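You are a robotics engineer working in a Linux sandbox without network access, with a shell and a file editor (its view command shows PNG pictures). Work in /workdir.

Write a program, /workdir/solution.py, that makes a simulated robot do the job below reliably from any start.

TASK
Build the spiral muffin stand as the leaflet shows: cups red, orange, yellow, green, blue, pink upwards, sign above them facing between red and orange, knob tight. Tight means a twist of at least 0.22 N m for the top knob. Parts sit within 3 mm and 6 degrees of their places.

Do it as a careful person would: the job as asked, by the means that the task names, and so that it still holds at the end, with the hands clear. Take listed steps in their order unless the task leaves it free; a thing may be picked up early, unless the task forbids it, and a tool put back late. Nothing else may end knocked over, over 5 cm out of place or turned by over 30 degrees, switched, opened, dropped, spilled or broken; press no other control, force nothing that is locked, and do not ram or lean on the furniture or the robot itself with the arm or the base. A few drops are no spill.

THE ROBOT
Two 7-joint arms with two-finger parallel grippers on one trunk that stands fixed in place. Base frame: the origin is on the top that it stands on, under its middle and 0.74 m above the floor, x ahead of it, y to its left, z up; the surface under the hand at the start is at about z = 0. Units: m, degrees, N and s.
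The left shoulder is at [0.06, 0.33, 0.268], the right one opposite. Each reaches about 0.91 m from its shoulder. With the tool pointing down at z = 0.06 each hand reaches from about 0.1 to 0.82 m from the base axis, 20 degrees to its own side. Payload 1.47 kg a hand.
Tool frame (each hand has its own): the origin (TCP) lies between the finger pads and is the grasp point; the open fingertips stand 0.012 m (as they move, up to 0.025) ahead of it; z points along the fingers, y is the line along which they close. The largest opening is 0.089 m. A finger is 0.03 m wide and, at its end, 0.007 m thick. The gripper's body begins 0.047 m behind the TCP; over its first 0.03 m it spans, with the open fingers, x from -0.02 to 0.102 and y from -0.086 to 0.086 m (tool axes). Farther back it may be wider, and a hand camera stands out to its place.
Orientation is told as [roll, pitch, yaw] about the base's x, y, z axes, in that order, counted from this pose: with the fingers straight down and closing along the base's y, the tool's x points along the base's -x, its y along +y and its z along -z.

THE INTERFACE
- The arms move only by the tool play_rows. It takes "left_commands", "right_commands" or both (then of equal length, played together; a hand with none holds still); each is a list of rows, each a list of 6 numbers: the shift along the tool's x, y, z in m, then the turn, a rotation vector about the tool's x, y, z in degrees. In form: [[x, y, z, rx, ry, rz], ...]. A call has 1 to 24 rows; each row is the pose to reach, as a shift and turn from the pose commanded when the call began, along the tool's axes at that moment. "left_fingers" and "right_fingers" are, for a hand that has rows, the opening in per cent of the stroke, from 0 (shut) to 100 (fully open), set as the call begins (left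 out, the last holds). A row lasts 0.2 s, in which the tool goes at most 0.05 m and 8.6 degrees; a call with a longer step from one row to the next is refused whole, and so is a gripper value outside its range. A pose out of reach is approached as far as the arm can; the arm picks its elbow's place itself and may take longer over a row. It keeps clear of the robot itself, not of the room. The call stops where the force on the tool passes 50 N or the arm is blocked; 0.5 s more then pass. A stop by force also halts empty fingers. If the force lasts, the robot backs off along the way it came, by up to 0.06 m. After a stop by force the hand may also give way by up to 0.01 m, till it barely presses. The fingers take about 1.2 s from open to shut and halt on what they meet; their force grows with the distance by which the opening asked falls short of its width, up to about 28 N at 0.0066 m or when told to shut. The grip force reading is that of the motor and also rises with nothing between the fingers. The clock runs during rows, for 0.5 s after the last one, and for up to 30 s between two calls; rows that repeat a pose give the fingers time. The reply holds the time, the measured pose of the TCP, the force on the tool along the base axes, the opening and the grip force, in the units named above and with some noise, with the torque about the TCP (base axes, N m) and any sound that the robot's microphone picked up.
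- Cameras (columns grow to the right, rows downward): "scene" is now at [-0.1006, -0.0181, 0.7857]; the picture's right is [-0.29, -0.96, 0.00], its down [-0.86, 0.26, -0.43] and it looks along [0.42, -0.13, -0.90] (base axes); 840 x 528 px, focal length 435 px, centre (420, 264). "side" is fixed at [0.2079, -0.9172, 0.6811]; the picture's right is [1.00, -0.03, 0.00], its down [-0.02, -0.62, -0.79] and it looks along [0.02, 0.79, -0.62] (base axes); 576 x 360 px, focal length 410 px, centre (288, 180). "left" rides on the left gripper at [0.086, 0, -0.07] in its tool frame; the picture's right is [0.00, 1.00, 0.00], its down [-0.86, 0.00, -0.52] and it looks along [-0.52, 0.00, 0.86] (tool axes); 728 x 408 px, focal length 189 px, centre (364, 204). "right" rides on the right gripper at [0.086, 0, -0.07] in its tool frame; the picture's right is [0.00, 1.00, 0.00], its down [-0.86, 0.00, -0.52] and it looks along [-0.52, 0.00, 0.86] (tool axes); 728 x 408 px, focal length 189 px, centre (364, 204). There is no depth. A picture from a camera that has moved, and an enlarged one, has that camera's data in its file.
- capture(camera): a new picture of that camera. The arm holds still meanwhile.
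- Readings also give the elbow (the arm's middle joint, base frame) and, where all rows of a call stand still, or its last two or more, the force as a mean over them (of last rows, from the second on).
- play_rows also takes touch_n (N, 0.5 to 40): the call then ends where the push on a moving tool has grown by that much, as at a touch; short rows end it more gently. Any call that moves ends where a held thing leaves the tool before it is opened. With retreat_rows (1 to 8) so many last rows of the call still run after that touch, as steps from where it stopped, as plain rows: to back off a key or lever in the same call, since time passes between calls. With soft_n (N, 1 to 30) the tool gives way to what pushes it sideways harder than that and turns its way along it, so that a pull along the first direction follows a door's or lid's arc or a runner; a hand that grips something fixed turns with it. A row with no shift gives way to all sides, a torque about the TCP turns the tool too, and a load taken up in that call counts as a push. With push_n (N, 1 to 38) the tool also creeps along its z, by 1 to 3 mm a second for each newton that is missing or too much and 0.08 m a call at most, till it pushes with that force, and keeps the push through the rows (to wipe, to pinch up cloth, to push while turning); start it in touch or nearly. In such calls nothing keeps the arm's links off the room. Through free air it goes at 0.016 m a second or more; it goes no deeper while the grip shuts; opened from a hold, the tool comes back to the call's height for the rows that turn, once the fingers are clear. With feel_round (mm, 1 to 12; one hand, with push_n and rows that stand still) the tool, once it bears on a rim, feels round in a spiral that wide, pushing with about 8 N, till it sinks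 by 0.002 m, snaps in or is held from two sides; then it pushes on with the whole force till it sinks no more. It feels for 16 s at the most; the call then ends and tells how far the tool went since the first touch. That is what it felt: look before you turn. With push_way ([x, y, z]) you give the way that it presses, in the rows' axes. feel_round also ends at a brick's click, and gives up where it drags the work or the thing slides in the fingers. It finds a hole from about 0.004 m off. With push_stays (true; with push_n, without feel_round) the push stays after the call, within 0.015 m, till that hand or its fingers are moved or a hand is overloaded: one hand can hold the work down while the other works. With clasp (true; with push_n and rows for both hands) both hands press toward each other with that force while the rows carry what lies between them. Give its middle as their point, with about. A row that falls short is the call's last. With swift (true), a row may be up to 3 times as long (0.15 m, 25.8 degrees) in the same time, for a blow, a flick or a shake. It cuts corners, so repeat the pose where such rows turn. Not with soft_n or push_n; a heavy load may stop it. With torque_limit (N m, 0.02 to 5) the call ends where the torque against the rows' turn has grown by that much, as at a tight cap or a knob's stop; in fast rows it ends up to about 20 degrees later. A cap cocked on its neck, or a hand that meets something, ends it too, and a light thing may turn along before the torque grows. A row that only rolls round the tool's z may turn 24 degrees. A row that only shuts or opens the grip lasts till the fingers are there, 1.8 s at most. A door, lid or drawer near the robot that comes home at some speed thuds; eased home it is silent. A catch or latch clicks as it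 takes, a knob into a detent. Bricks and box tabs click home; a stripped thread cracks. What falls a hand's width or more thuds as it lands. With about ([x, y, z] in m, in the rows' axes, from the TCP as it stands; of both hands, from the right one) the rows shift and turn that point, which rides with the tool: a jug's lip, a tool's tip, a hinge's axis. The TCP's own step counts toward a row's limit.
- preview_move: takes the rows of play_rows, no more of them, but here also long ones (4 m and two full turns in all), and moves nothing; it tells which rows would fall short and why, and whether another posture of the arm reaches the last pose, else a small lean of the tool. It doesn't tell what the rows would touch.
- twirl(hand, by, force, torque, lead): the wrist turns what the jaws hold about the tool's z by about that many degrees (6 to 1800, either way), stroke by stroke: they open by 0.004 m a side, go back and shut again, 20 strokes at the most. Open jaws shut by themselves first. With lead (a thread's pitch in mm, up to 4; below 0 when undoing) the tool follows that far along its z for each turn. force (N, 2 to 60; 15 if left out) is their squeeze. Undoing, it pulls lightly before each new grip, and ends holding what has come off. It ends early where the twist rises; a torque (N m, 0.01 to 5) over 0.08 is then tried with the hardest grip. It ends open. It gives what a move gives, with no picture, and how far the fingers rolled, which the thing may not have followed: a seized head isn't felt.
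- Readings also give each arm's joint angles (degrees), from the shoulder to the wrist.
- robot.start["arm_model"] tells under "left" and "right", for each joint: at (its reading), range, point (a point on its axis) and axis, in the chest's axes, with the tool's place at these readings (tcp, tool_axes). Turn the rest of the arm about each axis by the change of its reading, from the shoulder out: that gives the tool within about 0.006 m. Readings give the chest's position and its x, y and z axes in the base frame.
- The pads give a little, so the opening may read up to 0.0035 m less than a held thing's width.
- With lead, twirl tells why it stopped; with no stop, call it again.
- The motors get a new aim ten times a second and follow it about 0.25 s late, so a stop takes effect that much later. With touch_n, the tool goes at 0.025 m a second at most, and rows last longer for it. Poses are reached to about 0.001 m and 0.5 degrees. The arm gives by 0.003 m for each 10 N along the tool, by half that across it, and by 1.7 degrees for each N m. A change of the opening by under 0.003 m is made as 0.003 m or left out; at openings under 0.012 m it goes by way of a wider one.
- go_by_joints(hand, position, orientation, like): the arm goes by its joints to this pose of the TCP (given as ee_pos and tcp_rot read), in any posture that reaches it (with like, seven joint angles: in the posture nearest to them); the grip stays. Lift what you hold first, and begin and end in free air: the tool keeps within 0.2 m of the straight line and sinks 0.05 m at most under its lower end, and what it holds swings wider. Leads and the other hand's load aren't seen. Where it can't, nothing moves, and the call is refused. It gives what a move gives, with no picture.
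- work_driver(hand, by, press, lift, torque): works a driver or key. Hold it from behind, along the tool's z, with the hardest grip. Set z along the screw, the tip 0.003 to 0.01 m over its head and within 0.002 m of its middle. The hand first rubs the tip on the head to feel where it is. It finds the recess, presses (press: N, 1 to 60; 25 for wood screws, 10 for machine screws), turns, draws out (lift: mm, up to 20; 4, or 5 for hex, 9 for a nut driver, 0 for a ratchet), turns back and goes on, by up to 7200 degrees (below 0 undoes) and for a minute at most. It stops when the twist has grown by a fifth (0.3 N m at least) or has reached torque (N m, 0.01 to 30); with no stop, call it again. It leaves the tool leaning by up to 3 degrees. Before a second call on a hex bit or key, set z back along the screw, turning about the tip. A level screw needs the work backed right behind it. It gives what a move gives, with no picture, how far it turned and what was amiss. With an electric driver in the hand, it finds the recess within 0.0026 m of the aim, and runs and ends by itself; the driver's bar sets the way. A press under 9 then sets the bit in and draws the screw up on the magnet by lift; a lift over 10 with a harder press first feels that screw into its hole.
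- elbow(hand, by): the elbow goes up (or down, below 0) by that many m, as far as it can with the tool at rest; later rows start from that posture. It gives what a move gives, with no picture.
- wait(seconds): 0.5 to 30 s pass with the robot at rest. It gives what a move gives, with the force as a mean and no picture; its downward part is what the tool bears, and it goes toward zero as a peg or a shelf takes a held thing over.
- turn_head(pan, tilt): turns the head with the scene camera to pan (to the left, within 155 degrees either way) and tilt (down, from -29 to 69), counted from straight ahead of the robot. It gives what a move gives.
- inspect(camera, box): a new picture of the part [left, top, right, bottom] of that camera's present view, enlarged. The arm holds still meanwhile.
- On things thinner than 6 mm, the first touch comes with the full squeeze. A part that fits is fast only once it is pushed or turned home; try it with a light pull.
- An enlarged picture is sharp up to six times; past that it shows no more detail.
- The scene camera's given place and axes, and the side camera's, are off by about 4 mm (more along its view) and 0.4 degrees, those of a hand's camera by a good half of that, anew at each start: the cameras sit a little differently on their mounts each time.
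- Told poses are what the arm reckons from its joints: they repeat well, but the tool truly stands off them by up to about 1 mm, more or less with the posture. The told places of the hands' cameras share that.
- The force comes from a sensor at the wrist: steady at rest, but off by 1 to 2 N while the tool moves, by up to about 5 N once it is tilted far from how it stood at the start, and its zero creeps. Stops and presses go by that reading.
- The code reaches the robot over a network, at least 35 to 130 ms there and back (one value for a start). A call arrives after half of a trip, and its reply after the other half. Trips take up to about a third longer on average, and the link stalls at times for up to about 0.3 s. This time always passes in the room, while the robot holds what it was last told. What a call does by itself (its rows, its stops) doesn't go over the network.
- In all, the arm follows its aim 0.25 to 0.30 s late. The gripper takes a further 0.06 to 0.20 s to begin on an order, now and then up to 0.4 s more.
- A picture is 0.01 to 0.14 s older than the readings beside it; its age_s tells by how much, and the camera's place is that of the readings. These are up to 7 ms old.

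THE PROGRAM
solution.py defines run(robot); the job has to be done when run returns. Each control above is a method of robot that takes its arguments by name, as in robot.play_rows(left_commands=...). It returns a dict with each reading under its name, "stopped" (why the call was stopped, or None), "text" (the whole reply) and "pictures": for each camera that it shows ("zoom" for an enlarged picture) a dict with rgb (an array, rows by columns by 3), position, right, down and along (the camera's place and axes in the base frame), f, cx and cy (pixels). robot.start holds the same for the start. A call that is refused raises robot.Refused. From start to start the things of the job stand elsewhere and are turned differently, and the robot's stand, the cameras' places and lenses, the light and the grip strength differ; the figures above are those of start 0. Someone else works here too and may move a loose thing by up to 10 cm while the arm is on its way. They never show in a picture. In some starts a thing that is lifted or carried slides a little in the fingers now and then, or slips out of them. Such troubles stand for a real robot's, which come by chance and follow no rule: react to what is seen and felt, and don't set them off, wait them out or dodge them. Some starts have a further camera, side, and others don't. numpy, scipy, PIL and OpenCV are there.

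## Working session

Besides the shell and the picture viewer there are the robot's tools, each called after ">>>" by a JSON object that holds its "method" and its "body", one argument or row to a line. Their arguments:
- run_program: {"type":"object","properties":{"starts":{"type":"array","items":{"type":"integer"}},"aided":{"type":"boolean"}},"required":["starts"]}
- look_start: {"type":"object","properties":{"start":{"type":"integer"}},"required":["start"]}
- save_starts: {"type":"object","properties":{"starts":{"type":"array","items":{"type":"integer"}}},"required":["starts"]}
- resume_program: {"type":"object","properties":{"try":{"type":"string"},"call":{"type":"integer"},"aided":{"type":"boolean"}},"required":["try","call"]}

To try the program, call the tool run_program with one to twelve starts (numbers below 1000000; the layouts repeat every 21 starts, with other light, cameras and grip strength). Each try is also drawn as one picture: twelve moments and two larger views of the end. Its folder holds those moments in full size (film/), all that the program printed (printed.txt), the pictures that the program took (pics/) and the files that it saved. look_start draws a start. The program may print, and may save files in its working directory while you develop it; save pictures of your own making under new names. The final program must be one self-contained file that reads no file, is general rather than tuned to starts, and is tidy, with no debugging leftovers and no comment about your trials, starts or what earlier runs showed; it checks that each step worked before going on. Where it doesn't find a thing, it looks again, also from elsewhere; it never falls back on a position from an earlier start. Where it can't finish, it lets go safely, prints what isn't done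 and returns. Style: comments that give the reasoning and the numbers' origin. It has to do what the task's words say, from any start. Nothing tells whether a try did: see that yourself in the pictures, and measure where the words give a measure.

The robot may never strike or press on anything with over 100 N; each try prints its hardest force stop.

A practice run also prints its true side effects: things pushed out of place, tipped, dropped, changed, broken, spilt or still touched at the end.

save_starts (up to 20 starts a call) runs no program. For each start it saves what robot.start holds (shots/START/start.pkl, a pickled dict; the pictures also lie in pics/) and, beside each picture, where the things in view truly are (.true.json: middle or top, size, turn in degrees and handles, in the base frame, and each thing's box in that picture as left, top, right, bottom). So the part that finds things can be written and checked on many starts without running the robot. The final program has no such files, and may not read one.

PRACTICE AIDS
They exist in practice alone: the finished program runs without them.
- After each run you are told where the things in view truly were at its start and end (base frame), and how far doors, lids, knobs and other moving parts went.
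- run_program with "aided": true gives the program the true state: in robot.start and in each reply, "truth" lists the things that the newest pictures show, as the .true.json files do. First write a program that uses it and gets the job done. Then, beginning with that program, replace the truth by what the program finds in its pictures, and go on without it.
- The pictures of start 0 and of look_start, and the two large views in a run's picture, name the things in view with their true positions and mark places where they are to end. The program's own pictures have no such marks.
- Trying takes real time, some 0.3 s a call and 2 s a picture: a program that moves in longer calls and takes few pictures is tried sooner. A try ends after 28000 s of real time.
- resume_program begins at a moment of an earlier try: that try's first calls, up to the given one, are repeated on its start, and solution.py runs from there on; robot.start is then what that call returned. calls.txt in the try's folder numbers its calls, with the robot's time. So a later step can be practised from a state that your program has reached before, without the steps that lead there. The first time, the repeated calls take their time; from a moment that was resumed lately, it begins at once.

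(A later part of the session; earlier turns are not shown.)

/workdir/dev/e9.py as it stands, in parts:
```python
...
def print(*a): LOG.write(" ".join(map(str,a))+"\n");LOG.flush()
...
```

>>> {"method": "run_program", "body": {
  "starts": [209,231,212,213,216,217,218,220,222,226,228,230]
}}

```text
start 209: the program ran to its end; ended at 1445 s after 935 calls; force stops 0; side effects: none; picture: runs/044_start209/film.png
truly, at the start (base frame, m): stand foot middle [0.296, -0.038, 0.122], turned -90.0 degrees; thick collar middle [0.423, 0.069, 0.009], turned -99.0 degrees; stand arm middle [0.107, 0.107, 0.013], turned 105.0 degrees; red muffin cup middle [0.328, -0.379, 0.014], turned -87.0 degrees; stand arm middle [0.307, 0.125, 0.013], turned 88.0 degrees; orange muffin cup middle [0.489, 0.144, 0.014], turned -93.0 degrees; stand arm middle [0.457, 0.257, 0.013], turned 90.0 degrees; yellow muffin cup middle [0.514, -0.286, 0.014], turned -38.0 degrees; stand arm middle [0.183, -0.23, 0.013], turned -61.0 degrees; green muffin cup middle [0.189, 0.254, 0.014], turned -64.0 degrees; stand arm middle [0.097, -0.062, 0.013], turned 103.0 degrees; blue muffin cup middle [0.237, -0.373, 0.014], turned -83.0 degrees; stand arm middle [0.3, -0.209, 0.013], turned 87.0 degrees; pink muffin cup middle [0.281, 0.262, 0.014], turned -89.0 degrees; name sign middle [0.387, -0.216, 0.013], turned -83.0 degrees; thin collar middle [0.278, 0.326, 0.004], turned 19.0 degrees
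truly, at the end (base frame, m): stand foot middle [0.296, -0.038, 0.122], turned -90.0 degrees; thick collar middle [0.297, -0.038, 0.031], turned -150.0 degrees; stand arm middle [0.332, -0.017, 0.079], turned 30.0 degrees; red muffin cup middle [0.37, -0.081, 0.061], turned 93.0 degrees; stand arm middle [0.296, 0.003, 0.104], turned 90.0 degrees; orange muffin cup middle [0.37, 0.004, 0.087], turned 133.0 degrees; stand arm middle [0.332, -0.059, 0.053], turned -30.0 degrees; yellow muffin cup middle [0.296, 0.047, 0.113], turned 39.0 degrees; stand arm middle [0.297, -0.079, 0.182], turned -90.0 degrees; green muffin cup middle [0.223, 0.004, 0.138], turned 104.0 degrees; stand arm middle [0.26, -0.059, 0.156], turned -150.0 degrees; blue muffin cup middle [0.223, -0.081, 0.164], turned -8.0 degrees; stand arm middle [0.26, -0.018, 0.13], turned 150.0 degrees; pink muffin cup middle [0.297, -0.123, 0.19], turned -89.0 degrees; name sign middle [0.298, -0.038, 0.208], turned 90.0 degrees; thin collar middle [0.297, -0.038, 0.224], turned -30.0 degrees
The muffin stand is built.

start 231: the program ran to its end; ended at 1293 s after 834 calls; force stops 0; side effects: none; picture: runs/044_start231/film.png
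truly, at the start (base frame, m): stand foot middle [0.276, -0.091, 0.122], turned -3.0 degrees; thick collar middle [0.065, -0.074, 0.009], turned -3.0 degrees; stand arm middle [0.418, 0.253, 0.013], turned 44.0 degrees; red muffin cup middle [0.216, -0.301, 0.014], turned -96.0 degrees; stand arm middle [0.141, 0.1, 0.013], turned 32.0 degrees; orange muffin cup middle [0.439, 0.074, 0.014], turned -65.0 degrees; stand arm middle [0.319, 0.068, 0.013], turned 173.0 degrees; yellow muffin cup middle [0.492, -0.334, 0.014], turned -85.0 degrees; stand arm middle [0.12, -0.455, 0.013], turned -148.0 degrees; green muffin cup middle [0.138, 0.212, 0.014], turned -113.0 degrees; stand arm middle [0.471, -0.162, 0.013], turned 110.0 degrees; blue muffin cup middle [0.238, -0.415, 0.014], turned -82.0 degrees; stand arm middle [0.309, -0.276, 0.013], turned -111.0 degrees; pink muffin cup middle [0.257, 0.162, 0.014], turned -94.0 degrees; name sign middle [0.386, -0.287, 0.013], turned -104.0 degrees; thin collar middle [0.25, 0.259, 0.004], turned 16.0 degrees
truly, at the end (base frame, m): stand foot middle [0.276, -0.091, 0.122], turned -3.0 degrees; thick collar middle [0.276, -0.091, 0.031], turned 57.0 degrees; stand arm middle [0.298, -0.056, 0.079], turned 57.0 degrees; red muffin cup middle [0.36, -0.095, 0.061], turned -99.0 degrees; stand arm middle [0.317, -0.093, 0.053], turned -3.0 degrees; orange muffin cup middle [0.322, -0.02, 0.087], turned -83.0 degrees; stand arm middle [0.257, -0.054, 0.105], turned 117.0 degrees; yellow muffin cup middle [0.237, -0.016, 0.113], turned 33.0 degrees; stand arm middle [0.294, -0.128, 0.182], turned -63.0 degrees; green muffin cup middle [0.191, -0.086, 0.138], turned 44.0 degrees; stand arm middle [0.234, -0.089, 0.13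], turned 177.0 degrees; blue muffin cup middle [0.23, -0.162, 0.164], turned -144.0 degrees; stand arm middle [0.253, -0.126, 0.156], turned -123.0 degrees; pink muffin cup middle [0.314, -0.166, 0.19], turned -143.0 degrees; name sign middle [0.277, -0.09, 0.208], turned 117.0 degrees; thin collar middle [0.276, -0.09, 0.224], turned -3.0 degrees
The muffin stand is built.

start 212: the program ran to its end; ended at 1224 s after 814 calls; force stops 0; side effects: none; picture: runs/044_start212/film.png
truly, at the start (base frame, m): stand foot middle [0.267, -0.195, 0.122], turned -94.0 degrees; thick collar middle [0.521, -0.289, 0.009], turned 164.0 degrees; stand arm middle [0.076, 0.095, 0.013], turned 159.0 degrees; red muffin cup middle [0.311, -0.532, 0.014], turned -86.0 degrees; stand arm middle [0.286, -0.024, 0.013], turned -106.0 degrees; orange muffin cup middle [0.456, 0.045, 0.014], turned -70.0 degrees; stand arm middle [0.24, 0.185, 0.013], turned -178.0 degrees; yellow muffin cup middle [0.519, -0.416, 0.014], turned -37.0 degrees; stand arm middle [0.208, -0.383, 0.013], turned -160.0 degrees; green muffin cup middle [0.203, 0.041, 0.014], turned -106.0 degrees; stand arm middle [0.083, -0.197, 0.013], turned 134.0 degrees; blue muffin cup middle [0.086, -0.468, 0.014], turned -110.0 degrees; stand arm middle [0.459, -0.15, 0.013], turned 117.0 degrees; pink muffin cup middle [0.358, 0.128, 0.014], turned -104.0 degrees; name sign middle [0.339, -0.37, 0.013], turned -64.0 degrees; thin collar middle [0.353, -0.046, 0.004], turned 100.0 degrees
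truly, at the end (base frame, m): stand foot middle [0.268, -0.195, 0.122], turned -94.0 degrees; thick collar middle [0.267, -0.195, 0.031], turned -154.0 degrees; stand arm middle [0.27, -0.153, 0.105], turned 86.0 degrees; red muffin cup middle [0.338, -0.241, 0.061], turned -180.0 degrees; stand arm middle [0.302, -0.218, 0.053], turned -34.0 degrees; orange muffin cup middle [0.343, -0.157, 0.087], turned 15.0 degrees; stand arm middle [0.23, -0.213, 0.156], turned -154.0 degrees; yellow muffin cup middle [0.273, -0.11, 0.113], turned 19.0 degrees; stand arm middle [0.233, -0.171, 0.13], turned 146.0 degrees; green muffin cup middle [0.197, -0.147, 0.138], turned -78.0 degrees; stand arm middle [0.265, -0.236, 0.182], turned -94.0 degrees; blue muffin cup middle [0.191, -0.232, 0.164], turned 67.0 degrees; stand arm middle [0.304, -0.176, 0.079], turned 26.0 degrees; pink muffin cup middle [0.262, -0.279, 0.19], turned -94.0 degrees; name sign middle [0.269, -0.194, 0.208], turned 86.0 degrees; thin collar middle [0.268, -0.194, 0.225], turned 86.0 degrees
The muffin stand is built.

start 213: the program ran to its end; ended at 1235 s after 838 calls; force stops 0; side effects: none; picture: runs/044_start213/film.png
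truly, at the start (base frame, m): stand foot middle [0.325, 0.221, 0.122], turned 5.0 degrees; thick collar middle [0.463, -0.052, 0.009], turned 99.0 degrees; stand arm middle [0.15, 0.287, 0.013], turned 89.0 degrees; red muffin cup middle [0.304, -0.202, 0.014], turned -104.0 degrees; stand arm middle [0.154, 0.051, 0.013], turned 3.0 degrees; orange muffin cup middle [0.402, 0.361, 0.014], turned -75.0 degrees; stand arm middle [0.46, 0.119, 0.013], turned -75.0 degrees; yellow muffin cup middle [0.419, -0.217, 0.014], turned -96.0 degrees; stand arm middle [0.283, -0.08, 0.013], turned -33.0 degrees; green muffin cup middle [0.153, 0.429, 0.014], turned -89.0 degrees; stand arm middle [0.192, -0.269, 0.013], turned -166.0 degrees; blue muffin cup middle [0.13, -0.094, 0.014], turned -121.0 degrees; stand arm middle [0.292, 0.056, 0.013], turned -43.0 degrees; pink muffin cup middle [0.241, 0.376, 0.014], turned -59.0 degrees; name sign middle [0.376, -0.076, 0.013], turned 100.0 degrees; thin collar middle [0.144, 0.194, 0.004], turned -45.0 degrees
truly, at the end (base frame, m): stand foot middle [0.325, 0.221, 0.122], turned 5.0 degrees; thick collar middle [0.325, 0.221, 0.031], turned 64.0 degrees; stand arm middle [0.301, 0.255, 0.156], turned 125.0 degrees; red muffin cup middle [0.29, 0.144, 0.061], turned 126.0 degrees; stand arm middle [0.284, 0.218, 0.182], turned -175.0 degrees; orange muffin cup middle [0.374, 0.153, 0.087], turned -145.0 degrees; stand arm middle [0.308, 0.184, 0.053], turned -115.0 degrees; yellow muffin cup middle [0.409, 0.229, 0.113], turned -30.0 degrees; stand arm middle [0.366, 0.225, 0.104], turned 5.0 degrees; green muffin cup middle [0.36, 0.298, 0.138], turned -83.0 degrees; stand arm middle [0.342, 0.259, 0.13], turned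 65.0 degrees; blue muffin cup middle [0.276, 0.291, 0.164], turned -42.0 degrees; stand arm middle [0.349, 0.188, 0.079], turned -55.0 degrees; pink muffin cup middle [0.24, 0.214, 0.19], turned 140.0 degrees; name sign middle [0.325, 0.22, 0.207], turned 5.0 degrees; thin collar middle [0.325, 0.221, 0.224], turned 5.0 degrees
The muffin stand is built.

start 216: the program ran to its end; ended at 1315 s after 865 calls; force stops 0; side effects: none; picture: runs/044_start216/film.png
truly, at the start (base frame, m): stand foot middle [0.229, 0.098, 0.122], turned 175.0 degrees; thick collar middle [0.053, 0.217, 0.009], turned 4.0 degrees; stand arm middle [0.254, 0.242, 0.013], turned 175.0 degrees; red muffin cup middle [0.309, -0.19, 0.014], turned -101.0 degrees; stand arm middle [0.488, 0.256, 0.013], turned -49.0 degrees; orange muffin cup middle [0.439, 0.41, 0.014], turned 70.0 degrees; stand arm middle [0.395, 0.238, 0.013], turned 90.0 degrees; yellow muffin cup middle [0.417, -0.26, 0.014], turned 61.0 degrees; stand arm middle [0.144, -0.07, 0.013], turned 140.0 degrees; green muffin cup middle [0.18, 0.391, 0.014], turned -60.0 degrees; stand arm middle [0.111, -0.198, 0.013], turned -149.0 degrees; blue muffin cup middle [0.222, -0.182, 0.014], turned -104.0 degrees; stand arm middle [0.292, -0.056, 0.013], turned 148.0 degrees; pink muffin cup middle [0.328, 0.423, 0.014], turned 99.0 degrees; name sign middle [0.427, -0.127, 0.013], turned -101.0 degrees; thin collar middle [0.427, 0.041, 0.004], turned 104.0 degrees
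truly, at the end (base frame, m): stand foot middle [0.229, 0.098, 0.122], turned 175.0 degrees; thick collar middle [0.23, 0.098, 0.031], turned -5.0 degrees; stand arm middle [0.253, 0.132, 0.13], turned 55.0 degrees; red muffin cup middle [0.181, 0.028, 0.061], turned 133.0 degrees; stand arm middle [0.206, 0.064, 0.053], turned -125.0 degrees; orange muffin cup middle [0.266, 0.022, 0.087], turned -21.0 degrees; stand arm middle [0.247, 0.061, 0.079], turned -64.0 degrees; yellow muffin cup middle [0.314, 0.092, 0.113], turned 11.0 degrees; stand arm middle [0.212, 0.136, 0.156], turned 115.0 degrees; green muffin cup middle [0.278, 0.168, 0.138], turned -34.0 degrees; stand arm middle [0.188, 0.101, 0.182], turned 175.0 degrees; blue muffin cup middle [0.193, 0.175, 0.164], turned 161.0 degrees; stand arm middle [0.27, 0.095, 0.105], turned -5.0 degrees; pink muffin cup middle [0.145, 0.105, 0.19], turned 4.0 degrees; name sign middle [0.229, 0.096, 0.208], turned -5.0 degrees; thin collar middle [0.23, 0.098, 0.224], turned 115.0 degrees
The muffin stand is built.

start 217: the program ran to its end; ended at 1121 s after 774 calls; force stops 0; side effects: none; picture: runs/044_start217/film.png
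truly, at the start (base frame, m): stand foot middle [0.29, 0.2, 0.122], turned -90.0 degrees; thick collar middle [0.482, 0.161, 0.009], turned -81.0 degrees; stand arm middle [0.134, 0.427, 0.013], turned 175.0 degrees; red muffin cup middle [0.307, -0.145, 0.014], turned -90.0 degrees; stand arm middle [0.178, 0.334, 0.013], turned -164.0 degrees; orange muffin cup middle [0.43, 0.486, 0.014], turned -52.0 degrees; stand arm middle [0.443, 0.254, 0.013], turned -58.0 degrees; yellow muffin cup middle [0.413, -0.021, 0.014], turned -108.0 degrees; stand arm middle [0.113, 0.207, 0.013], turned 78.0 degrees; green muffin cup middle [0.154, 0.501, 0.014], turned -101.0 degrees; stand arm middle [0.176, 0.022, 0.013], turned -55.0 degrees; blue muffin cup middle [0.091, -0.085, 0.014], turned -99.0 degrees; stand arm middle [0.286, 0.03, 0.013], turned -80.0 degrees; pink muffin cup middle [0.332, 0.461, 0.014], turned -76.0 degrees; name sign middle [0.533, 0.083, 0.013], turned 41.0 degrees; thin collar middle [0.339, 0.585, 0.004], turned 25.0 degrees
truly, at the end (base frame, m): stand foot middle [0.29, 0.2, 0.122], turned -90.0 degrees; thick collar middle [0.29, 0.2, 0.031], turned 30.0 degrees; stand arm middle [0.254, 0.179, 0.182], turned -150.0 degrees; red muffin cup middle [0.29, 0.115, 0.061], turned 15.0 degrees; stand arm middle [0.29, 0.159, 0.053], turned -90.0 degrees; orange muffin cup middle [0.363, 0.159, 0.087], turned -142.0 degrees; stand arm middle [0.254, 0.221, 0.156], turned 150.0 degrees; yellow muffin cup middle [0.363, 0.243, 0.113], turned -33.0 degrees; stand arm middle [0.29, 0.242, 0.13], turned 90.0 degrees; green muffin cup middle [0.289, 0.285, 0.138], turned -162.0 degrees; stand arm middle [0.326, 0.221, 0.104], turned 30.0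 degrees; blue muffin cup middle [0.217, 0.242, 0.164], turned -70.0 degrees; stand arm middle [0.326, 0.18, 0.079], turned -30.0 degrees; pink muffin cup middle [0.217, 0.158, 0.19], turned 179.0 degrees; name sign middle [0.291, 0.199, 0.207], turned 30.0 degrees; thin collar middle [0.291, 0.2, 0.224], turned 30.0 degrees
The muffin stand is built.

start 218: the program ran to its end; ended at 1382 s after 867 calls; force stops 0; side effects: none; picture: runs/044_start218/film.png
truly, at the start (base frame, m): stand foot middle [0.29, -0.1, 0.122], turned -90.0 degrees; thick collar middle [0.409, 0.077, 0.009], turned 101.0 degrees; stand arm middle [0.269, 0.088, 0.013], turned 117.0 degrees; red muffin cup middle [0.312, -0.403, 0.014], turned 0.0 degrees; stand arm middle [0.446, -0.038, 0.013], turned -104.0 degrees; orange muffin cup middle [0.443, 0.22, 0.014], turned -17.0 degrees; stand arm middle [0.05, 0.116, 0.013], turned -147.0 degrees; yellow muffin cup middle [0.41, -0.419, 0.014], turned -99.0 degrees; stand arm middle [0.087, -0.496, 0.013], turned -30.0 degrees; green muffin cup middle [0.182, 0.209, 0.014], turned -71.0 degrees; stand arm middle [0.201, -0.277, 0.013], turned -95.0 degrees; blue muffin cup middle [0.223, -0.411, 0.014], turned -98.0 degrees; stand arm middle [0.288, -0.277, 0.013], turned -72.0 degrees; pink muffin cup middle [0.325, 0.205, 0.014], turned -97.0 degrees; name sign middle [0.448, -0.296, 0.013], turned -91.0 degrees; thin collar middle [0.168, -0.158, 0.004], turned 62.0 degrees
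truly, at the end (base frame, m): stand foot middle [0.29, -0.1, 0.122], turned -90.0 degrees; thick collar middle [0.29, -0.1, 0.031], turned -149.0 degrees; stand arm middle [0.326, -0.079, 0.079], turned 31.0 degrees; red muffin cup middle [0.364, -0.142, 0.061], turned -15.0 degrees; stand arm middle [0.289, -0.059, 0.105], turned 91.0 degrees; orange muffin cup middle [0.363, -0.057, 0.087], turned -62.0 degrees; stand arm middle [0.326, -0.12, 0.053], turned -29.0 degrees; yellow muffin cup middle [0.289, -0.016, 0.113], turned -9.0 degrees; stand arm middle [0.254, -0.121, 0.156], turned -150.0 degrees; green muffin cup middle [0.216, -0.058, 0.138], turned 20.0 degrees; stand arm middle [0.254, -0.08, 0.13], turned 150.0 degrees; blue muffin cup middle [0.217, -0.143, 0.164], turned -159.0 degrees; stand arm middle [0.29, -0.141, 0.182], turned -90.0 degrees; pink muffin cup middle [0.29, -0.185, 0.19], turned -156.0 degrees; name sign middle [0.292, -0.1, 0.208], turned 89.0 degrees; thin collar middle [0.29, -0.1, 0.225], turned -150.0 degrees
The muffin stand is built.

start 220: the program ran to its end; ended at 1389 s after 884 calls; force stops 0; side effects: none; picture: runs/044_start220/film.png
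truly, at the start (base frame, m): stand foot middle [0.259, 0.234, 0.122], turned -88.0 degrees; thick collar middle [0.298, 0.375, 0.009], turned -120.0 degrees; stand arm middle [0.15, 0.447, 0.013], turned -107.0 degrees; red muffin cup middle [0.308, -0.094, 0.014], turned -108.0 degrees; stand arm middle [0.429, 0.156, 0.013], turned 93.0 degrees; orange muffin cup middle [0.396, 0.436, 0.014], turned 105.0 degrees; stand arm middle [0.183, 0.565, 0.013], turned 166.0 degrees; yellow muffin cup middle [0.414, -0.12, 0.014], turned -71.0 degrees; stand arm middle [0.126, 0.058, 0.013], turned 18.0 degrees; green muffin cup middle [0.225, 0.492, 0.014], turned -90.0 degrees; stand arm middle [0.259, 0.031, 0.013], turned -110.0 degrees; blue muffin cup middle [0.173, -0.122, 0.014], turned -98.0 degrees; stand arm middle [0.609, 0.116, 0.013], turned -58.0 degrees; pink muffin cup middle [0.305, 0.506, 0.014], turned -88.0 degrees; name sign middle [0.445, -0.005, 0.013], turned -89.0 degrees; thin collar middle [0.379, 0.303, 0.004], turned -153.0 degrees
truly, at the end (base frame, m): stand foot middle [0.259, 0.234, 0.122], turned -88.0 degrees; thick collar middle [0.259, 0.234, 0.031], turned -87.0 degrees; stand arm middle [0.258, 0.275, 0.156], turned 91.0 degrees; red muffin cup middle [0.188, 0.188, 0.061], turned -90.0 degrees; stand arm middle [0.296, 0.215, 0.104], turned -27.0 degrees; orange muffin cup middle [0.263, 0.149, 0.087], turned 2.0 degrees; stand arm middle [0.294, 0.256, 0.13], turned 32.0 degrees; yellow muffin cup middle [0.334, 0.195, 0.113], turned -144.0 degrees; stand arm middle [0.223, 0.254, 0.182], turned 151.0 degrees; green muffin cup middle [0.331, 0.279, 0.138], turned -88.0 degrees; stand arm middle [0.224, 0.211, 0.053],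 turned -147.0 degrees; blue muffin cup middle [0.257, 0.319, 0.164], turned -37.0 degrees; stand arm middle [0.261, 0.192, 0.079], turned -87.0 degrees; pink muffin cup middle [0.184, 0.275, 0.19], turned -87.0 degrees; name sign middle [0.258, 0.232, 0.207], turned -29.0 degrees; thin collar middle [0.259, 0.233, 0.224], turned -148.0 degrees
The muffin stand is built.

start 222: the program ran to its end; ended at 1282 s after 835 calls; force stops 0; side effects: none; picture: runs/044_start222/film.png
truly, at the start (base frame, m): stand foot middle [0.146, 0.014, 0.122], turned 90.0 degrees; thick collar middle [0.286, 0.105, 0.009], turned 99.0 degrees; stand arm middle [0.21, 0.189, 0.013], turned 110.0 degrees; red muffin cup middle [0.315, -0.341, 0.014], turned -25.0 degrees; stand arm middle [0.063, 0.213, 0.013], turned -151.0 degrees; orange muffin cup middle [0.403, 0.345, 0.014], turned 56.0 degrees; stand arm middle [0.434, 0.189, 0.013], turned 97.0 degrees; yellow muffin cup middle [0.528, -0.224, 0.014], turned -91.0 degrees; stand arm middle [0.185, -0.397, 0.013], turned 139.0 degrees; green muffin cup middle [0.314, 0.189, 0.014], turned -91.0 degrees; stand arm middle [0.272, -0.17, 0.013], turned -118.0 degrees; blue muffin cup middle [0.169, -0.197, 0.014], turned -66.0 degrees; stand arm middle [0.29, -0.006, 0.013], turned 60.0 degrees; pink muffin cup middle [0.276, 0.311, 0.014], turned -65.0 degrees; name sign middle [0.467, -0.087, 0.013], turned -86.0 degrees; thin collar middle [0.461, -0.174, 0.004], turned 162.0 degrees
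truly, at the end (base frame, m): stand foot middle [0.146, 0.015, 0.122], turned 89.0 degrees; thick collar middle [0.147, 0.015, 0.031], turned 147.0 degrees; stand arm middle [0.147, 0.056, 0.13], turned 89.0 degrees; red muffin cup middle [0.144, -0.07, 0.061], turned -117.0 degrees; stand arm middle [0.11, -0.006, 0.182], turned -151.0 degrees; orange muffin cup middle [0.219, -0.029, 0.087], turned 100.0 degrees; stand arm middle [0.182, 0.035, 0.105], turned 29.0 degrees; yellow muffin cup middle [0.221, 0.056, 0.113], turned -47.0 degrees; stand arm middle [0.111, 0.036, 0.156], turned 149.0 degrees; green muffin cup middle [0.148, 0.099, 0.138], turned -93.0 degrees; stand arm middle [0.145, -0.027, 0.053], turned -91.0 degrees; blue muffin cup middle [0.074, 0.058, 0.164], turned -67.0 degrees; stand arm middle [0.182, -0.007, 0.079], turned -31.0 degrees; pink muffin cup middle [0.072, -0.026, 0.19], turned -20.0 degrees; name sign middle [0.147, 0.013, 0.208], turned 29.0 degrees; thin collar middle [0.147, 0.015, 0.225], turned 149.0 degrees
The muffin stand is built.

start 226: the program ran to its end; ended at 1121 s after 775 calls; force stops 0; side effects: none; picture: runs/044_start226/film.png
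truly, at the start (base frame, m): stand foot middle [0.24, -0.221, 0.122], turned 87.0 degrees; thick collar middle [0.21, 0.032, 0.009], turned 96.0 degrees; stand arm middle [0.162, -0.063, 0.013], turned -132.0 degrees; red muffin cup middle [0.312, -0.505, 0.014], turned -77.0 degrees; stand arm middle [0.287, -0.051, 0.013], turned 63.0 degrees; orange muffin cup middle [0.472, 0.059, 0.014], turned 6.0 degrees; stand arm middle [0.383, -0.079, 0.013], turned 85.0 degrees; yellow muffin cup middle [0.472, -0.355, 0.014], turned -53.0 degrees; stand arm middle [0.494, -0.259, 0.013], turned -24.0 degrees; green muffin cup middle [0.12, 0.075, 0.014], turned 107.0 degrees; stand arm middle [0.111, -0.465, 0.013], turned -176.0 degrees; blue muffin cup middle [0.227, -0.521, 0.014], turned -102.0 degrees; stand arm middle [0.254, -0.384, 0.013], turned -156.0 degrees; pink muffin cup middle [0.282, 0.159, 0.014], turned 69.0 degrees; name sign middle [0.364, -0.395, 0.013], turned -71.0 degrees; thin collar middle [0.455, -0.105, 0.004], turned -23.0 degrees
truly, at the end (base frame, m): stand foot middle [0.24, -0.221, 0.122], turned 87.0 degrees; thick collar middle [0.24, -0.221, 0.031], turned 147.0 degrees; stand arm middle [0.238, -0.262, 0.053], turned -93.0 degrees; red muffin cup middle [0.235, -0.305, 0.061], turned -126.0 degrees; stand arm middle [0.275, -0.244, 0.079], turned -33.0 degrees; orange muffin cup middle [0.311, -0.267, 0.087], turned -163.0 degrees; stand arm middle [0.277, -0.202, 0.104], turned 27.0 degrees; yellow muffin cup middle [0.316, -0.183, 0.112], turned -26.0 degrees; stand arm middle [0.242, -0.18, 0.13], turned 87.0 degrees; green muffin cup middle [0.244, -0.137, 0.138], turned 149.0 degrees; stand arm middle [0.205, -0.199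, 0.156], turned 147.0 degrees; blue muffin cup middle [0.169, -0.174, 0.164], turned 1.0 degrees; stand arm middle [0.203, -0.24, 0.182], turned -153.0 degrees; pink muffin cup middle [0.165, -0.259, 0.19], turned -70.0 degrees; name sign middle [0.241, -0.223, 0.208], turned 26.0 degrees; thin collar middle [0.24, -0.221, 0.224], turned -34.0 degrees
The muffin stand is built.

start 228: the program ran to its end; ended at 1211 s after 835 calls; force stops 0; side effects: none; picture: runs/044_start228/film.png
truly, at the start (base frame, m): stand foot middle [0.29, 0.0, 0.122], turned -90.0 degrees; thick collar middle [0.129, -0.071, 0.009], turned 46.0 degrees; stand arm middle [0.127, 0.217, 0.013], turned 48.0 degrees; red muffin cup middle [0.314, -0.347, 0.014], turned -93.0 degrees; stand arm middle [0.238, 0.173, 0.013], turned 71.0 degrees; orange muffin cup middle [0.413, 0.309, 0.014], turned 91.0 degrees; stand arm middle [0.344, 0.167, 0.013], turned 110.0 degrees; yellow muffin cup middle [0.485, -0.271, 0.014], turned -80.0 degrees; stand arm middle [0.101, 0.028, 0.013], turned 76.0 degrees; green muffin cup middle [0.196, 0.32, 0.014], turned -93.0 degrees; stand arm middle [0.471, -0.052, 0.013], turned -179.0 degrees; blue muffin cup middle [0.159, -0.232, 0.014], turned -96.0 degrees; stand arm middle [0.249, -0.167, 0.013], turned -77.0 degrees; pink muffin cup middle [0.327, 0.334, 0.014], turned -84.0 degrees; name sign middle [0.409, -0.177, 0.013], turned -86.0 degrees; thin collar middle [0.17, 0.032, 0.004], turned -159.0 degrees
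truly, at the end (base frame, m): stand foot middle [0.29, 0.0, 0.122], turned -90.0 degrees; thick collar middle [0.29, 0.0, 0.031], turned 90.0 degrees; stand arm middle [0.254, 0.02, 0.13], turned 150.0 degrees; red muffin cup middle [0.363, -0.042, 0.061], turned 177.0 degrees; stand arm middle [0.289, 0.041, 0.105], turned 90.0 degrees; orange muffin cup middle [0.363, 0.043, 0.087], turned 166.0 degrees; stand arm middle [0.325, 0.021, 0.079], turned 30.0 degrees; yellow muffin cup middle [0.289, 0.085, 0.113], turned -19.0 degrees; stand arm middle [0.29, -0.041, 0.182], turned -90.0 degrees; green muffin cup middle [0.216, 0.042, 0.138], turned 88.0 degrees; stand arm middle [0.326, -0.02, 0.053], turned -30.0 degrees; blue muffin cup middle [0.216, -0.042, 0.164], turned 115.0 degrees; stand arm middle [0.254, -0.021, 0.156], turned -150.0 degrees; pink muffin cup middle [0.29, -0.085, 0.19], turned -56.0 degrees; name sign middle [0.292, 0.0, 0.208], turned 90.0 degrees; thin collar middle [0.29, 0.0, 0.225], turned -91.0 degrees
The muffin stand is built.

start 230: the program ran to its end; ended at 1248 s after 852 calls; force stops 0; side effects: none; picture: runs/044_start230/film.png
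truly, at the start (base frame, m): stand foot middle [0.296, -0.038, 0.122], turned -90.0 degrees; thick collar middle [0.423, 0.069, 0.009], turned -99.0 degrees; stand arm middle [0.107, 0.107, 0.013], turned 105.0 degrees; red muffin cup middle [0.328, -0.379, 0.014], turned -87.0 degrees; stand arm middle [0.307, 0.125, 0.013], turned 88.0 degrees; orange muffin cup middle [0.489, 0.144, 0.014], turned -93.0 degrees; stand arm middle [0.457, 0.257, 0.013], turned 90.0 degrees; yellow muffin cup middle [0.514, -0.286, 0.014], turned -38.0 degrees; stand arm middle [0.183, -0.23, 0.013], turned -61.0 degrees; green muffin cup middle [0.189, 0.254, 0.014], turned -64.0 degrees; stand arm middle [0.097, -0.062, 0.013], turned 103.0 degrees; blue muffin cup middle [0.237, -0.373, 0.014], turned -83.0 degrees; stand arm middle [0.3, -0.209, 0.013], turned 87.0 degrees; pink muffin cup middle [0.281, 0.262, 0.014], turned -89.0 degrees; name sign middle [0.387, -0.216, 0.013], turned -83.0 degrees; thin collar middle [0.278, 0.326, 0.004], turned 19.0 degrees
truly, at the end (base frame, m): stand foot middle [0.296, -0.038, 0.122], turned -90.0 degrees; thick collar middle [0.297, -0.038, 0.031], turned -150.0 degrees; stand arm middle [0.332, -0.017, 0.079], turned 30.0 degrees; red muffin cup middle [0.369, -0.08, 0.061], turned 93.0 degrees; stand arm middle [0.332, -0.059, 0.053], turned -30.0 degrees; orange muffin cup middle [0.369, 0.004, 0.087], turned 132.0 degrees; stand arm middle [0.26, -0.059, 0.156], turned -150.0 degrees; yellow muffin cup middle [0.295, 0.047, 0.113], turned 8.0 degrees; stand arm middle [0.26, -0.018, 0.13], turned 150.0 degrees; green muffin cup middle [0.223, 0.004, 0.138], turned 103.0 degrees; stand arm middle [0.296, -0.079, 0.182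], turned -90.0 degrees; blue muffin cup middle [0.223, -0.081, 0.164], turned 9.0 degrees; stand arm middle [0.295, 0.003, 0.105], turned 91.0 degrees; pink muffin cup middle [0.296, -0.123, 0.19], turned 29.0 degrees; name sign middle [0.298, -0.038, 0.208], turned 90.0 degrees; thin collar middle [0.296, -0.038, 0.224], turned -30.0 degrees
The muffin stand is built.
```

```bash
cd /workdir; ls runs/044_start209 runs/044_start209/film | head -40; for d in runs/044_*; do echo $d twirls $(grep -c twirl $d/calls.txt) $(awk 'NF>4' $d/calls.txt | head -3); done; tail -5 runs/044_start209/calls.txt; ls runs/044_start209/pics | tail -5
```

```text
runs/044_start209:
calls.txt
film
film.png
pics
printed.txt
solution.py

runs/044_start209/film:
00_0s.png
01_151s.png
02_404s.png
03_595s.png
04_692s.png
05_799s.png
06_905s.png
07_1030s.png
08_1116s.png
09_1192s.png
10_1326s.png
11_1445s.png
runs/044_start209 twirls 3
runs/044_start212 twirls 3
runs/044_start213 twirls 3
runs/044_start216 twirls 3
runs/044_start217 twirls 3
runs/044_start218 twirls 3
runs/044_start220 twirls 3
runs/044_start222 twirls 2
runs/044_start226 twirls 3
runs/044_start228 twirls 3
runs/044_start230 twirls 3
runs/044_start231 twirls 3
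931 1441.8 s inspect
932 1441.9 s inspect
933 1442.1 s inspect
934 1443.7 s go_by_joints
935 1445.3 s go_by_joints
962_zoom.png
963_zoom.json
963_zoom.png
964_zoom.json
964_zoom.png
```

View /workdir/runs/044_start209/film.png

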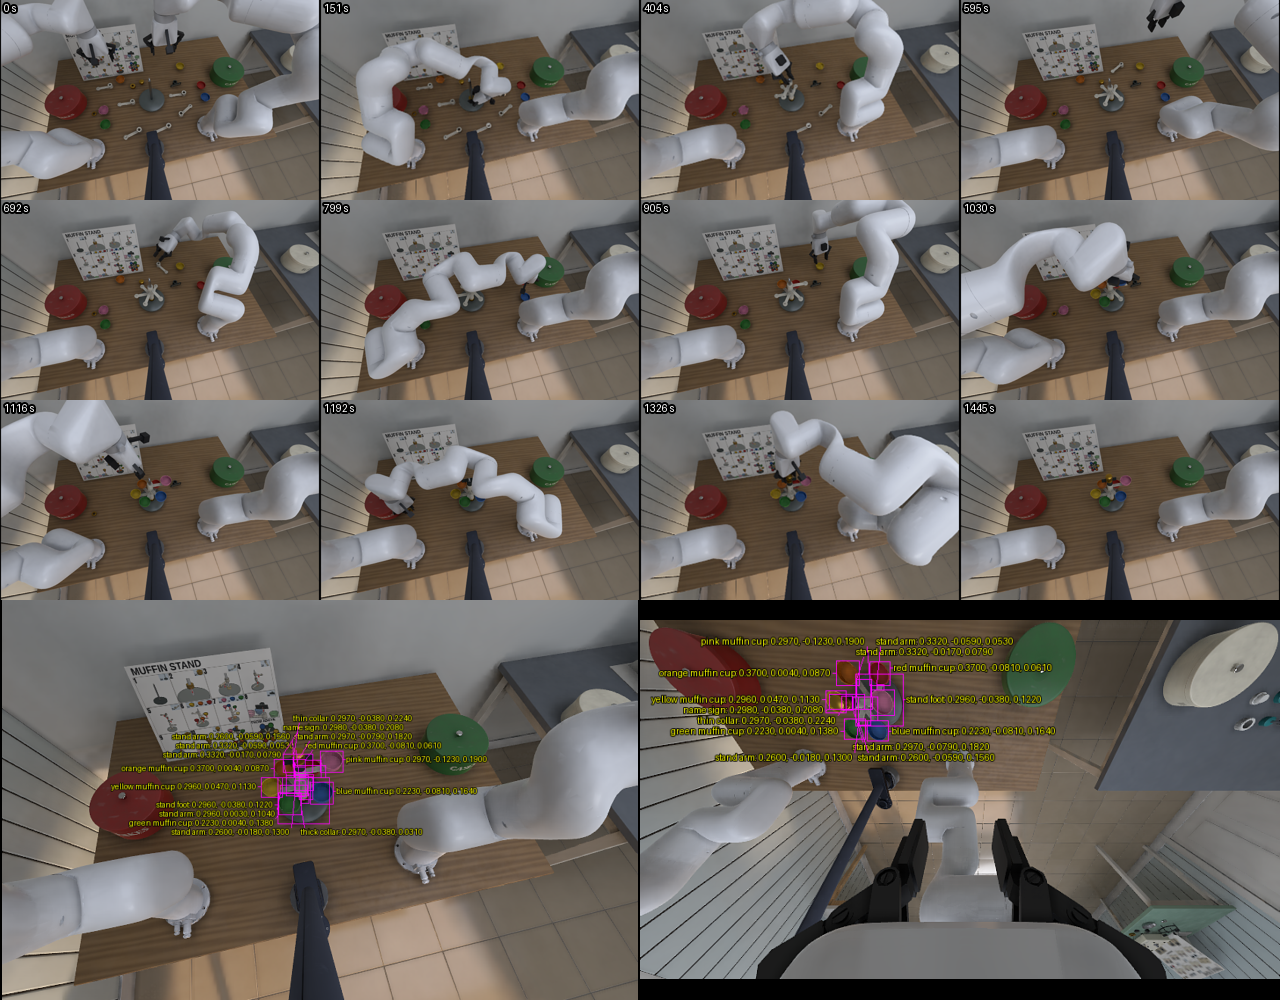

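```bash
cd /workdir && python - <<'E'
import glob,cv2,numpy as np
ims=[]
for d in sorted(glob.glob('runs/044_*')):
    Z=sorted(glob.glob(d+'/pics/*_zoom.png'),key=lambda f:int(f.split('/')[-1].split('_')[0]))
    im=cv2.resize(cv2.imread(Z[-7]),(480,269),interpolation=cv2.INTER_AREA);cv2.putText(im,d[-3:],(3,20),0,.7,(0,255,255),2);ims.append(im)
cv2.imwrite('/tmp/a.png',np.vstack([np.hstack(ims[i:i+3]) for i in range(0,12,3)]))
E
grep -h "twirl" runs/043_*/log.txt | cut -c1-220 | head -12
```

```text
1546.3 #999 twirl None [0.2311 0.2407 0.2653] 1080
1614.2 #1002 twirl None [0.2317 0.2412 0.2629] 920
1651.2 #1005    STOP twirl the twist at the wrist rose to the torque asked for
1651.2 #1005 twirl the twist at the wrist rose to the torque asked for [0.2311 0.2408 0.2601] 182
1127.4 #794 twirl None [0.2674 -0.1939 0.2644] 970
1192.9 #797 twirl None [0.2669 -0.1939 0.262] 900
1231.0 #800    STOP twirl the twist at the wrist rose to the torque asked for
1231.0 #800 twirl the twist at the wrist rose to the torque asked for [0.2667 -0.1939 0.2586] 283
1153.5 #789 twirl None [0.2858 0.1363 0.267] 1080
1220.2 #792 twirl None [0.2864 0.1374 0.2622] 910
1248.9 #795    STOP twirl the twist at the wrist rose to the torque asked for
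1248.9 #795 twirl the twist at the wrist rose to the torque asked for [0.2856 0.1368 0.2595] 140
```

View /tmp/a.png

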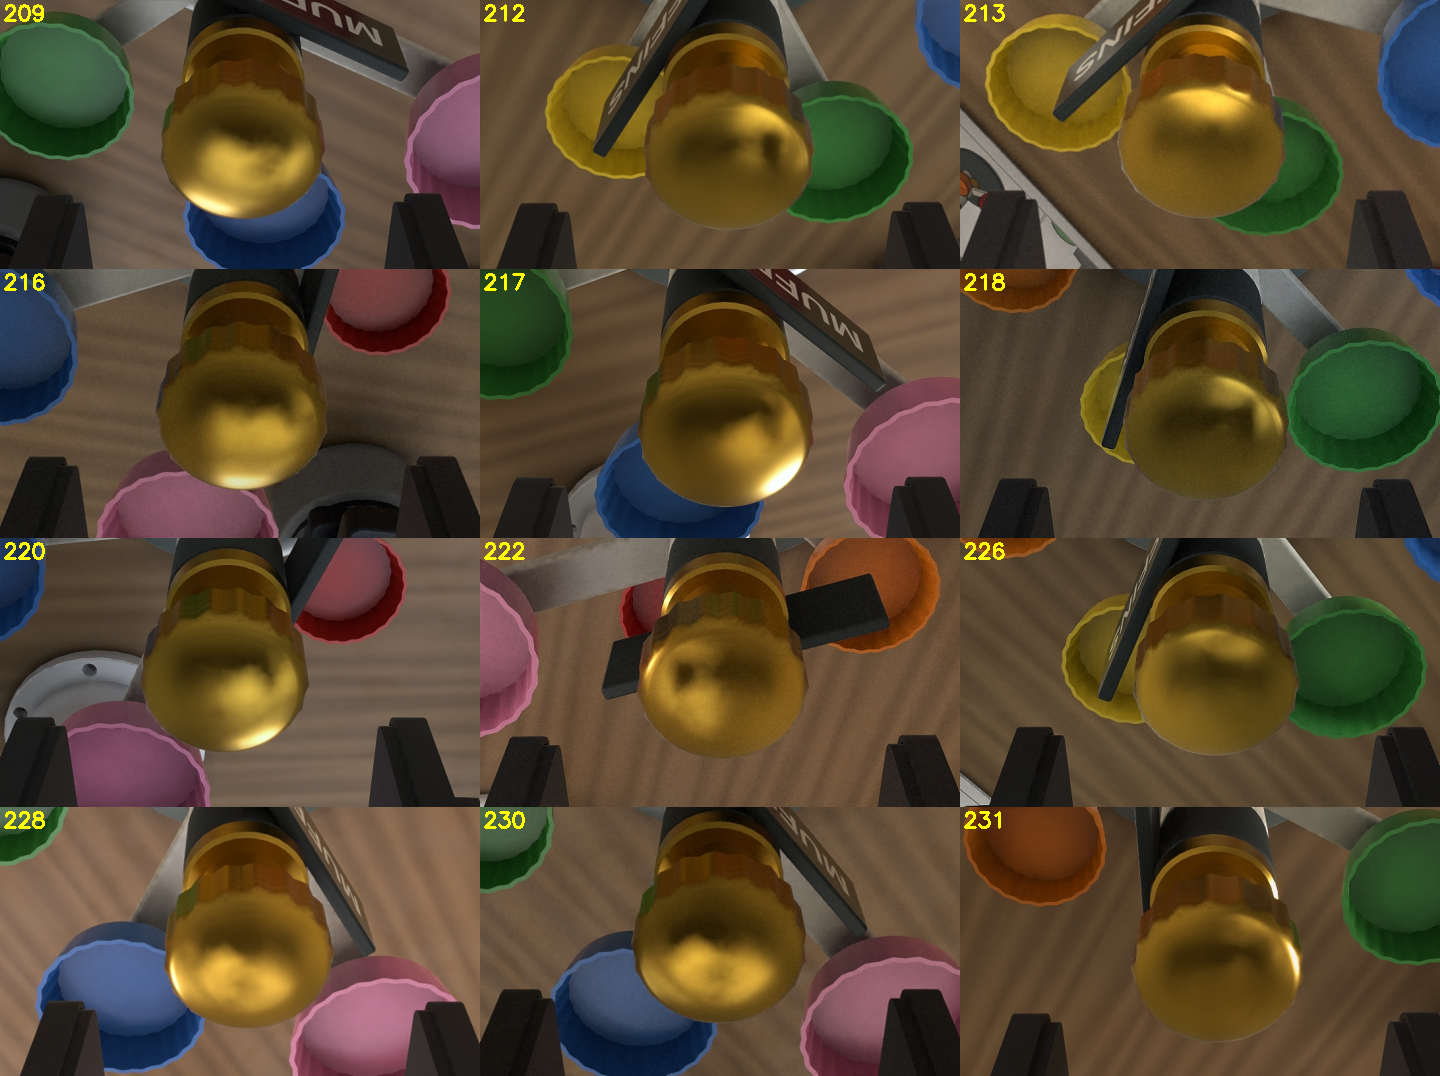

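```bash
cd /workdir && grep -n twirl runs/044_start222/calls.txt; cat > solution.py <<'E'
import numpy as np
def run(robot):
    s = robot.start
    print(s["text"][:900])
    hand = min(("left", "right"), key=lambda h: s[h + "_ee_pos"][2])
    def rows(r, **k):
        return robot.play_rows(**{hand + "_commands": r}, **k)
    r = rows([[0] * 6], **{hand + "_fingers": 0})
    print("gripped", r[hand + "_ee_pos"], r[hand + "_width"], r[hand + "_wrist_torque"])
    for way in (1, 1, 1, 1, 1, 1, 1, 1, 1, 1):
        r = rows([[0, 0, 0, 0, 0, 0.5 * way]] * 3, torque_limit=0.4)
        print(way, r[hand + "_tcp_rot"][2], r[hand + "_wrist_torque"][2], r["stopped"])
        if abs(r[hand + "_wrist_torque"][2]) > 0.33: break
    for _ in range(16):
        r = rows([[0, 0, 0, 0, 0, -0.7]] * 3)
        print(-1, r[hand + "_tcp_rot"][2], r[hand + "_wrist_torque"][2], r["stopped"])
E
```

```text
811:811 1189.9 s twirl
814:814 1270.6 s twirl
```

>>> {"method": "resume_program", "body": {
  "try": "044_start222",
  "call": 814
}}

```text
start 222: the program ran to its end; ended at 1307 s after 27 calls; force stops 0; side effects: tree knob is still touched; picture: runs/045_start222/film.png
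truly, at the start (base frame, m): stand foot middle [0.146, 0.014, 0.122], turned 90.0 degrees; thick collar middle [0.286, 0.105, 0.009], turned 99.0 degrees; stand arm middle [0.21, 0.189, 0.013], turned 110.0 degrees; red muffin cup middle [0.315, -0.341, 0.014], turned -25.0 degrees; stand arm middle [0.063, 0.213, 0.013], turned -151.0 degrees; orange muffin cup middle [0.403, 0.345, 0.014], turned 56.0 degrees; stand arm middle [0.434, 0.189, 0.013], turned 97.0 degrees; yellow muffin cup middle [0.528, -0.224, 0.014], turned -91.0 degrees; stand arm middle [0.185, -0.397, 0.013], turned 139.0 degrees; green muffin cup middle [0.314, 0.189, 0.014], turned -91.0 degrees; stand arm middle [0.272, -0.17, 0.013], turned -118.0 degrees; blue muffin cup middle [0.169, -0.197, 0.014], turned -66.0 degrees; stand arm middle [0.29, -0.006, 0.013], turned 60.0 degrees; pink muffin cup middle [0.276, 0.311, 0.014], turned -65.0 degrees; name sign middle [0.467, -0.087, 0.013], turned -86.0 degrees; thin collar middle [0.461, -0.174, 0.004], turned 162.0 degrees
truly, at the end (base frame, m): stand foot middle [0.146, 0.014, 0.122], turned 90.0 degrees; thick collar middle [0.146, 0.014, 0.031], turned 148.0 degrees; stand arm middle [0.146, 0.056, 0.13], turned 90.0 degrees; red muffin cup middle [0.145, -0.07, 0.061], turned -117.0 degrees; stand arm middle [0.11, -0.006, 0.182], turned -150.0 degrees; orange muffin cup middle [0.219, -0.029, 0.087], turned 100.0 degrees; stand arm middle [0.182, 0.035, 0.105], turned 30.0 degrees; yellow muffin cup middle [0.22, 0.056, 0.113], turned -46.0 degrees; stand arm middle [0.11, 0.035, 0.156], turned 150.0 degrees; green muffin cup middle [0.146, 0.099, 0.138], turned -92.0 degrees; stand arm middle [0.146, -0.027, 0.053],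 turned -90.0 degrees; blue muffin cup middle [0.072, 0.057, 0.164], turned -66.0 degrees; stand arm middle [0.182, -0.007, 0.079], turned -30.0 degrees; pink muffin cup middle [0.073, -0.028, 0.19], turned -19.0 degrees; name sign middle [0.147, 0.013, 0.208], turned 30.0 degrees; thin collar middle [0.146, 0.014, 0.225], turned 150.0 degrees
time: 1273.3
left_ee_pos: [0.1459, 0.0142, 0.262]
left_tcp_rot: [0.2, 0.1, -76.7]
left_wrist_force: [0.8, 0.0, 0.8]
left_mean force: [0.78, -0.02, 0.79]
left_wrist_torque: [0.0, 0.12, 0.02]
left_width: 0.0504
left_grasp_force: 0.2
left_joint angles: [137.5, -47.7, -46.8, 136.3, -33.2, 82.3, -149.7]
left_elbow: [0.228, 0.432, 0.492]
right_ee_pos: [0.2127, -0.2885, 0.6398]
right_tcp_rot: [-0.1, -0.1, -164.8]
right_wrist_force: [0.2, 0.9, -0.6]
right_mean force: [0.13, 0.75, -0.63]
right_wrist_torque: [-0.14, 0.0, 0.01]
right_width: 0.0745
right_grasp_force: 0.1
right_joint angles: [14.6, -19.8, 0.2, 54.7, 0.2, 145.2, -0.3]
right_elbow: [0.012, -0.342, 0.561]
chest position: [0.0001, 0.0002, 0.268]
chest axes: [[1.0, 0.0, 0.0], [0.0, 1.0, 0.0], [0.0, 0.0, 1.0]]
head pan, tilt: [0.8, 65.7]
fingers rolled: 1030.0
strokes: 8
stopped: the twist at the wrist rose to the torque asked for
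gripped [0.1459, 0.0142, 0.2621] 0.0335 [0.02, 0.08, 0.02]
1 -77.0 0.14 None
1 -77.3 0.15 None
1 -77.6 0.17 None
1 -78.4 0.22 None
1 -78.6 0.2 None
1 -79.3 0.22 None
1 -79.6 0.23 None
1 -80.3 0.23 None
1 -80.5 0.24 None
1 -81.2 0.23 None
-1 -80.8 0.0 None
-1 -80.3 -0.03 None
-1 -79.8 -0.11 None
-1 -79.0 -0.12 None
-1 -78.1 -0.15 None
-1 -77.8 -0.11 None
-1 -76.9 -0.11 None
-1 -76.0 0.04 None
-1 -75.4 -0.07 None
-1 -74.8 -0.13 None
-1 -74.1 0.06 None
-1 -73.2 0.06 None
-1 -72.7 -0.07 None
-1 -71.7 -0.1 None
-1 -71.3 0.06 None
-1 -70.5 -0.01 None
```

```bash
cd /workdir && grep -l -i "twirl\|twist" runs/*/printed.txt | head; cat > solution.py <<'E'
import numpy as np
def run(robot):
    s = robot.start
    hand = min(("left", "right"), key=lambda h: s[h + "_ee_pos"][2])
    def rows(r, **k):
        return robot.play_rows(**{hand + "_commands": r}, **k)
    def truth():
        T = robot.inspect(camera=hand, box=[264, 100, 464, 300]).get("truth") or []
        T += robot.capture(camera="scene").get("truth") or []
        o = {}
        for t in T:
            if "knob" in t["name"] or "foot" in t["name"]: o[t["name"].split()[-1]] = (t["yaw"], t["centre"])
        return o
    T = robot.inspect(camera=hand, box=[264, 100, 464, 300]).get("truth") or []
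    print([t for t in T if "knob" in t["name"]])
    print(truth())
    r = rows([[0] * 6], **{hand + "_fingers": 0})
    print("gripped", r[hand + "_tcp_rot"][2], r[hand + "_grasp_force"], r[hand + "_wrist_torque"], truth())
    for way in [1.0] * 6 + [-1.0] * 12:
        r = rows([[0, 0, 0, 0, 0, way]] * 3)
        print(way, r[hand + "_tcp_rot"][2], r[hand + "_wrist_torque"][2], r[hand + "_wrist_force"], r[hand + "_width"], truth())
E
```

```text
runs/010_start18/printed.txt
runs/045_start222/printed.txt
```

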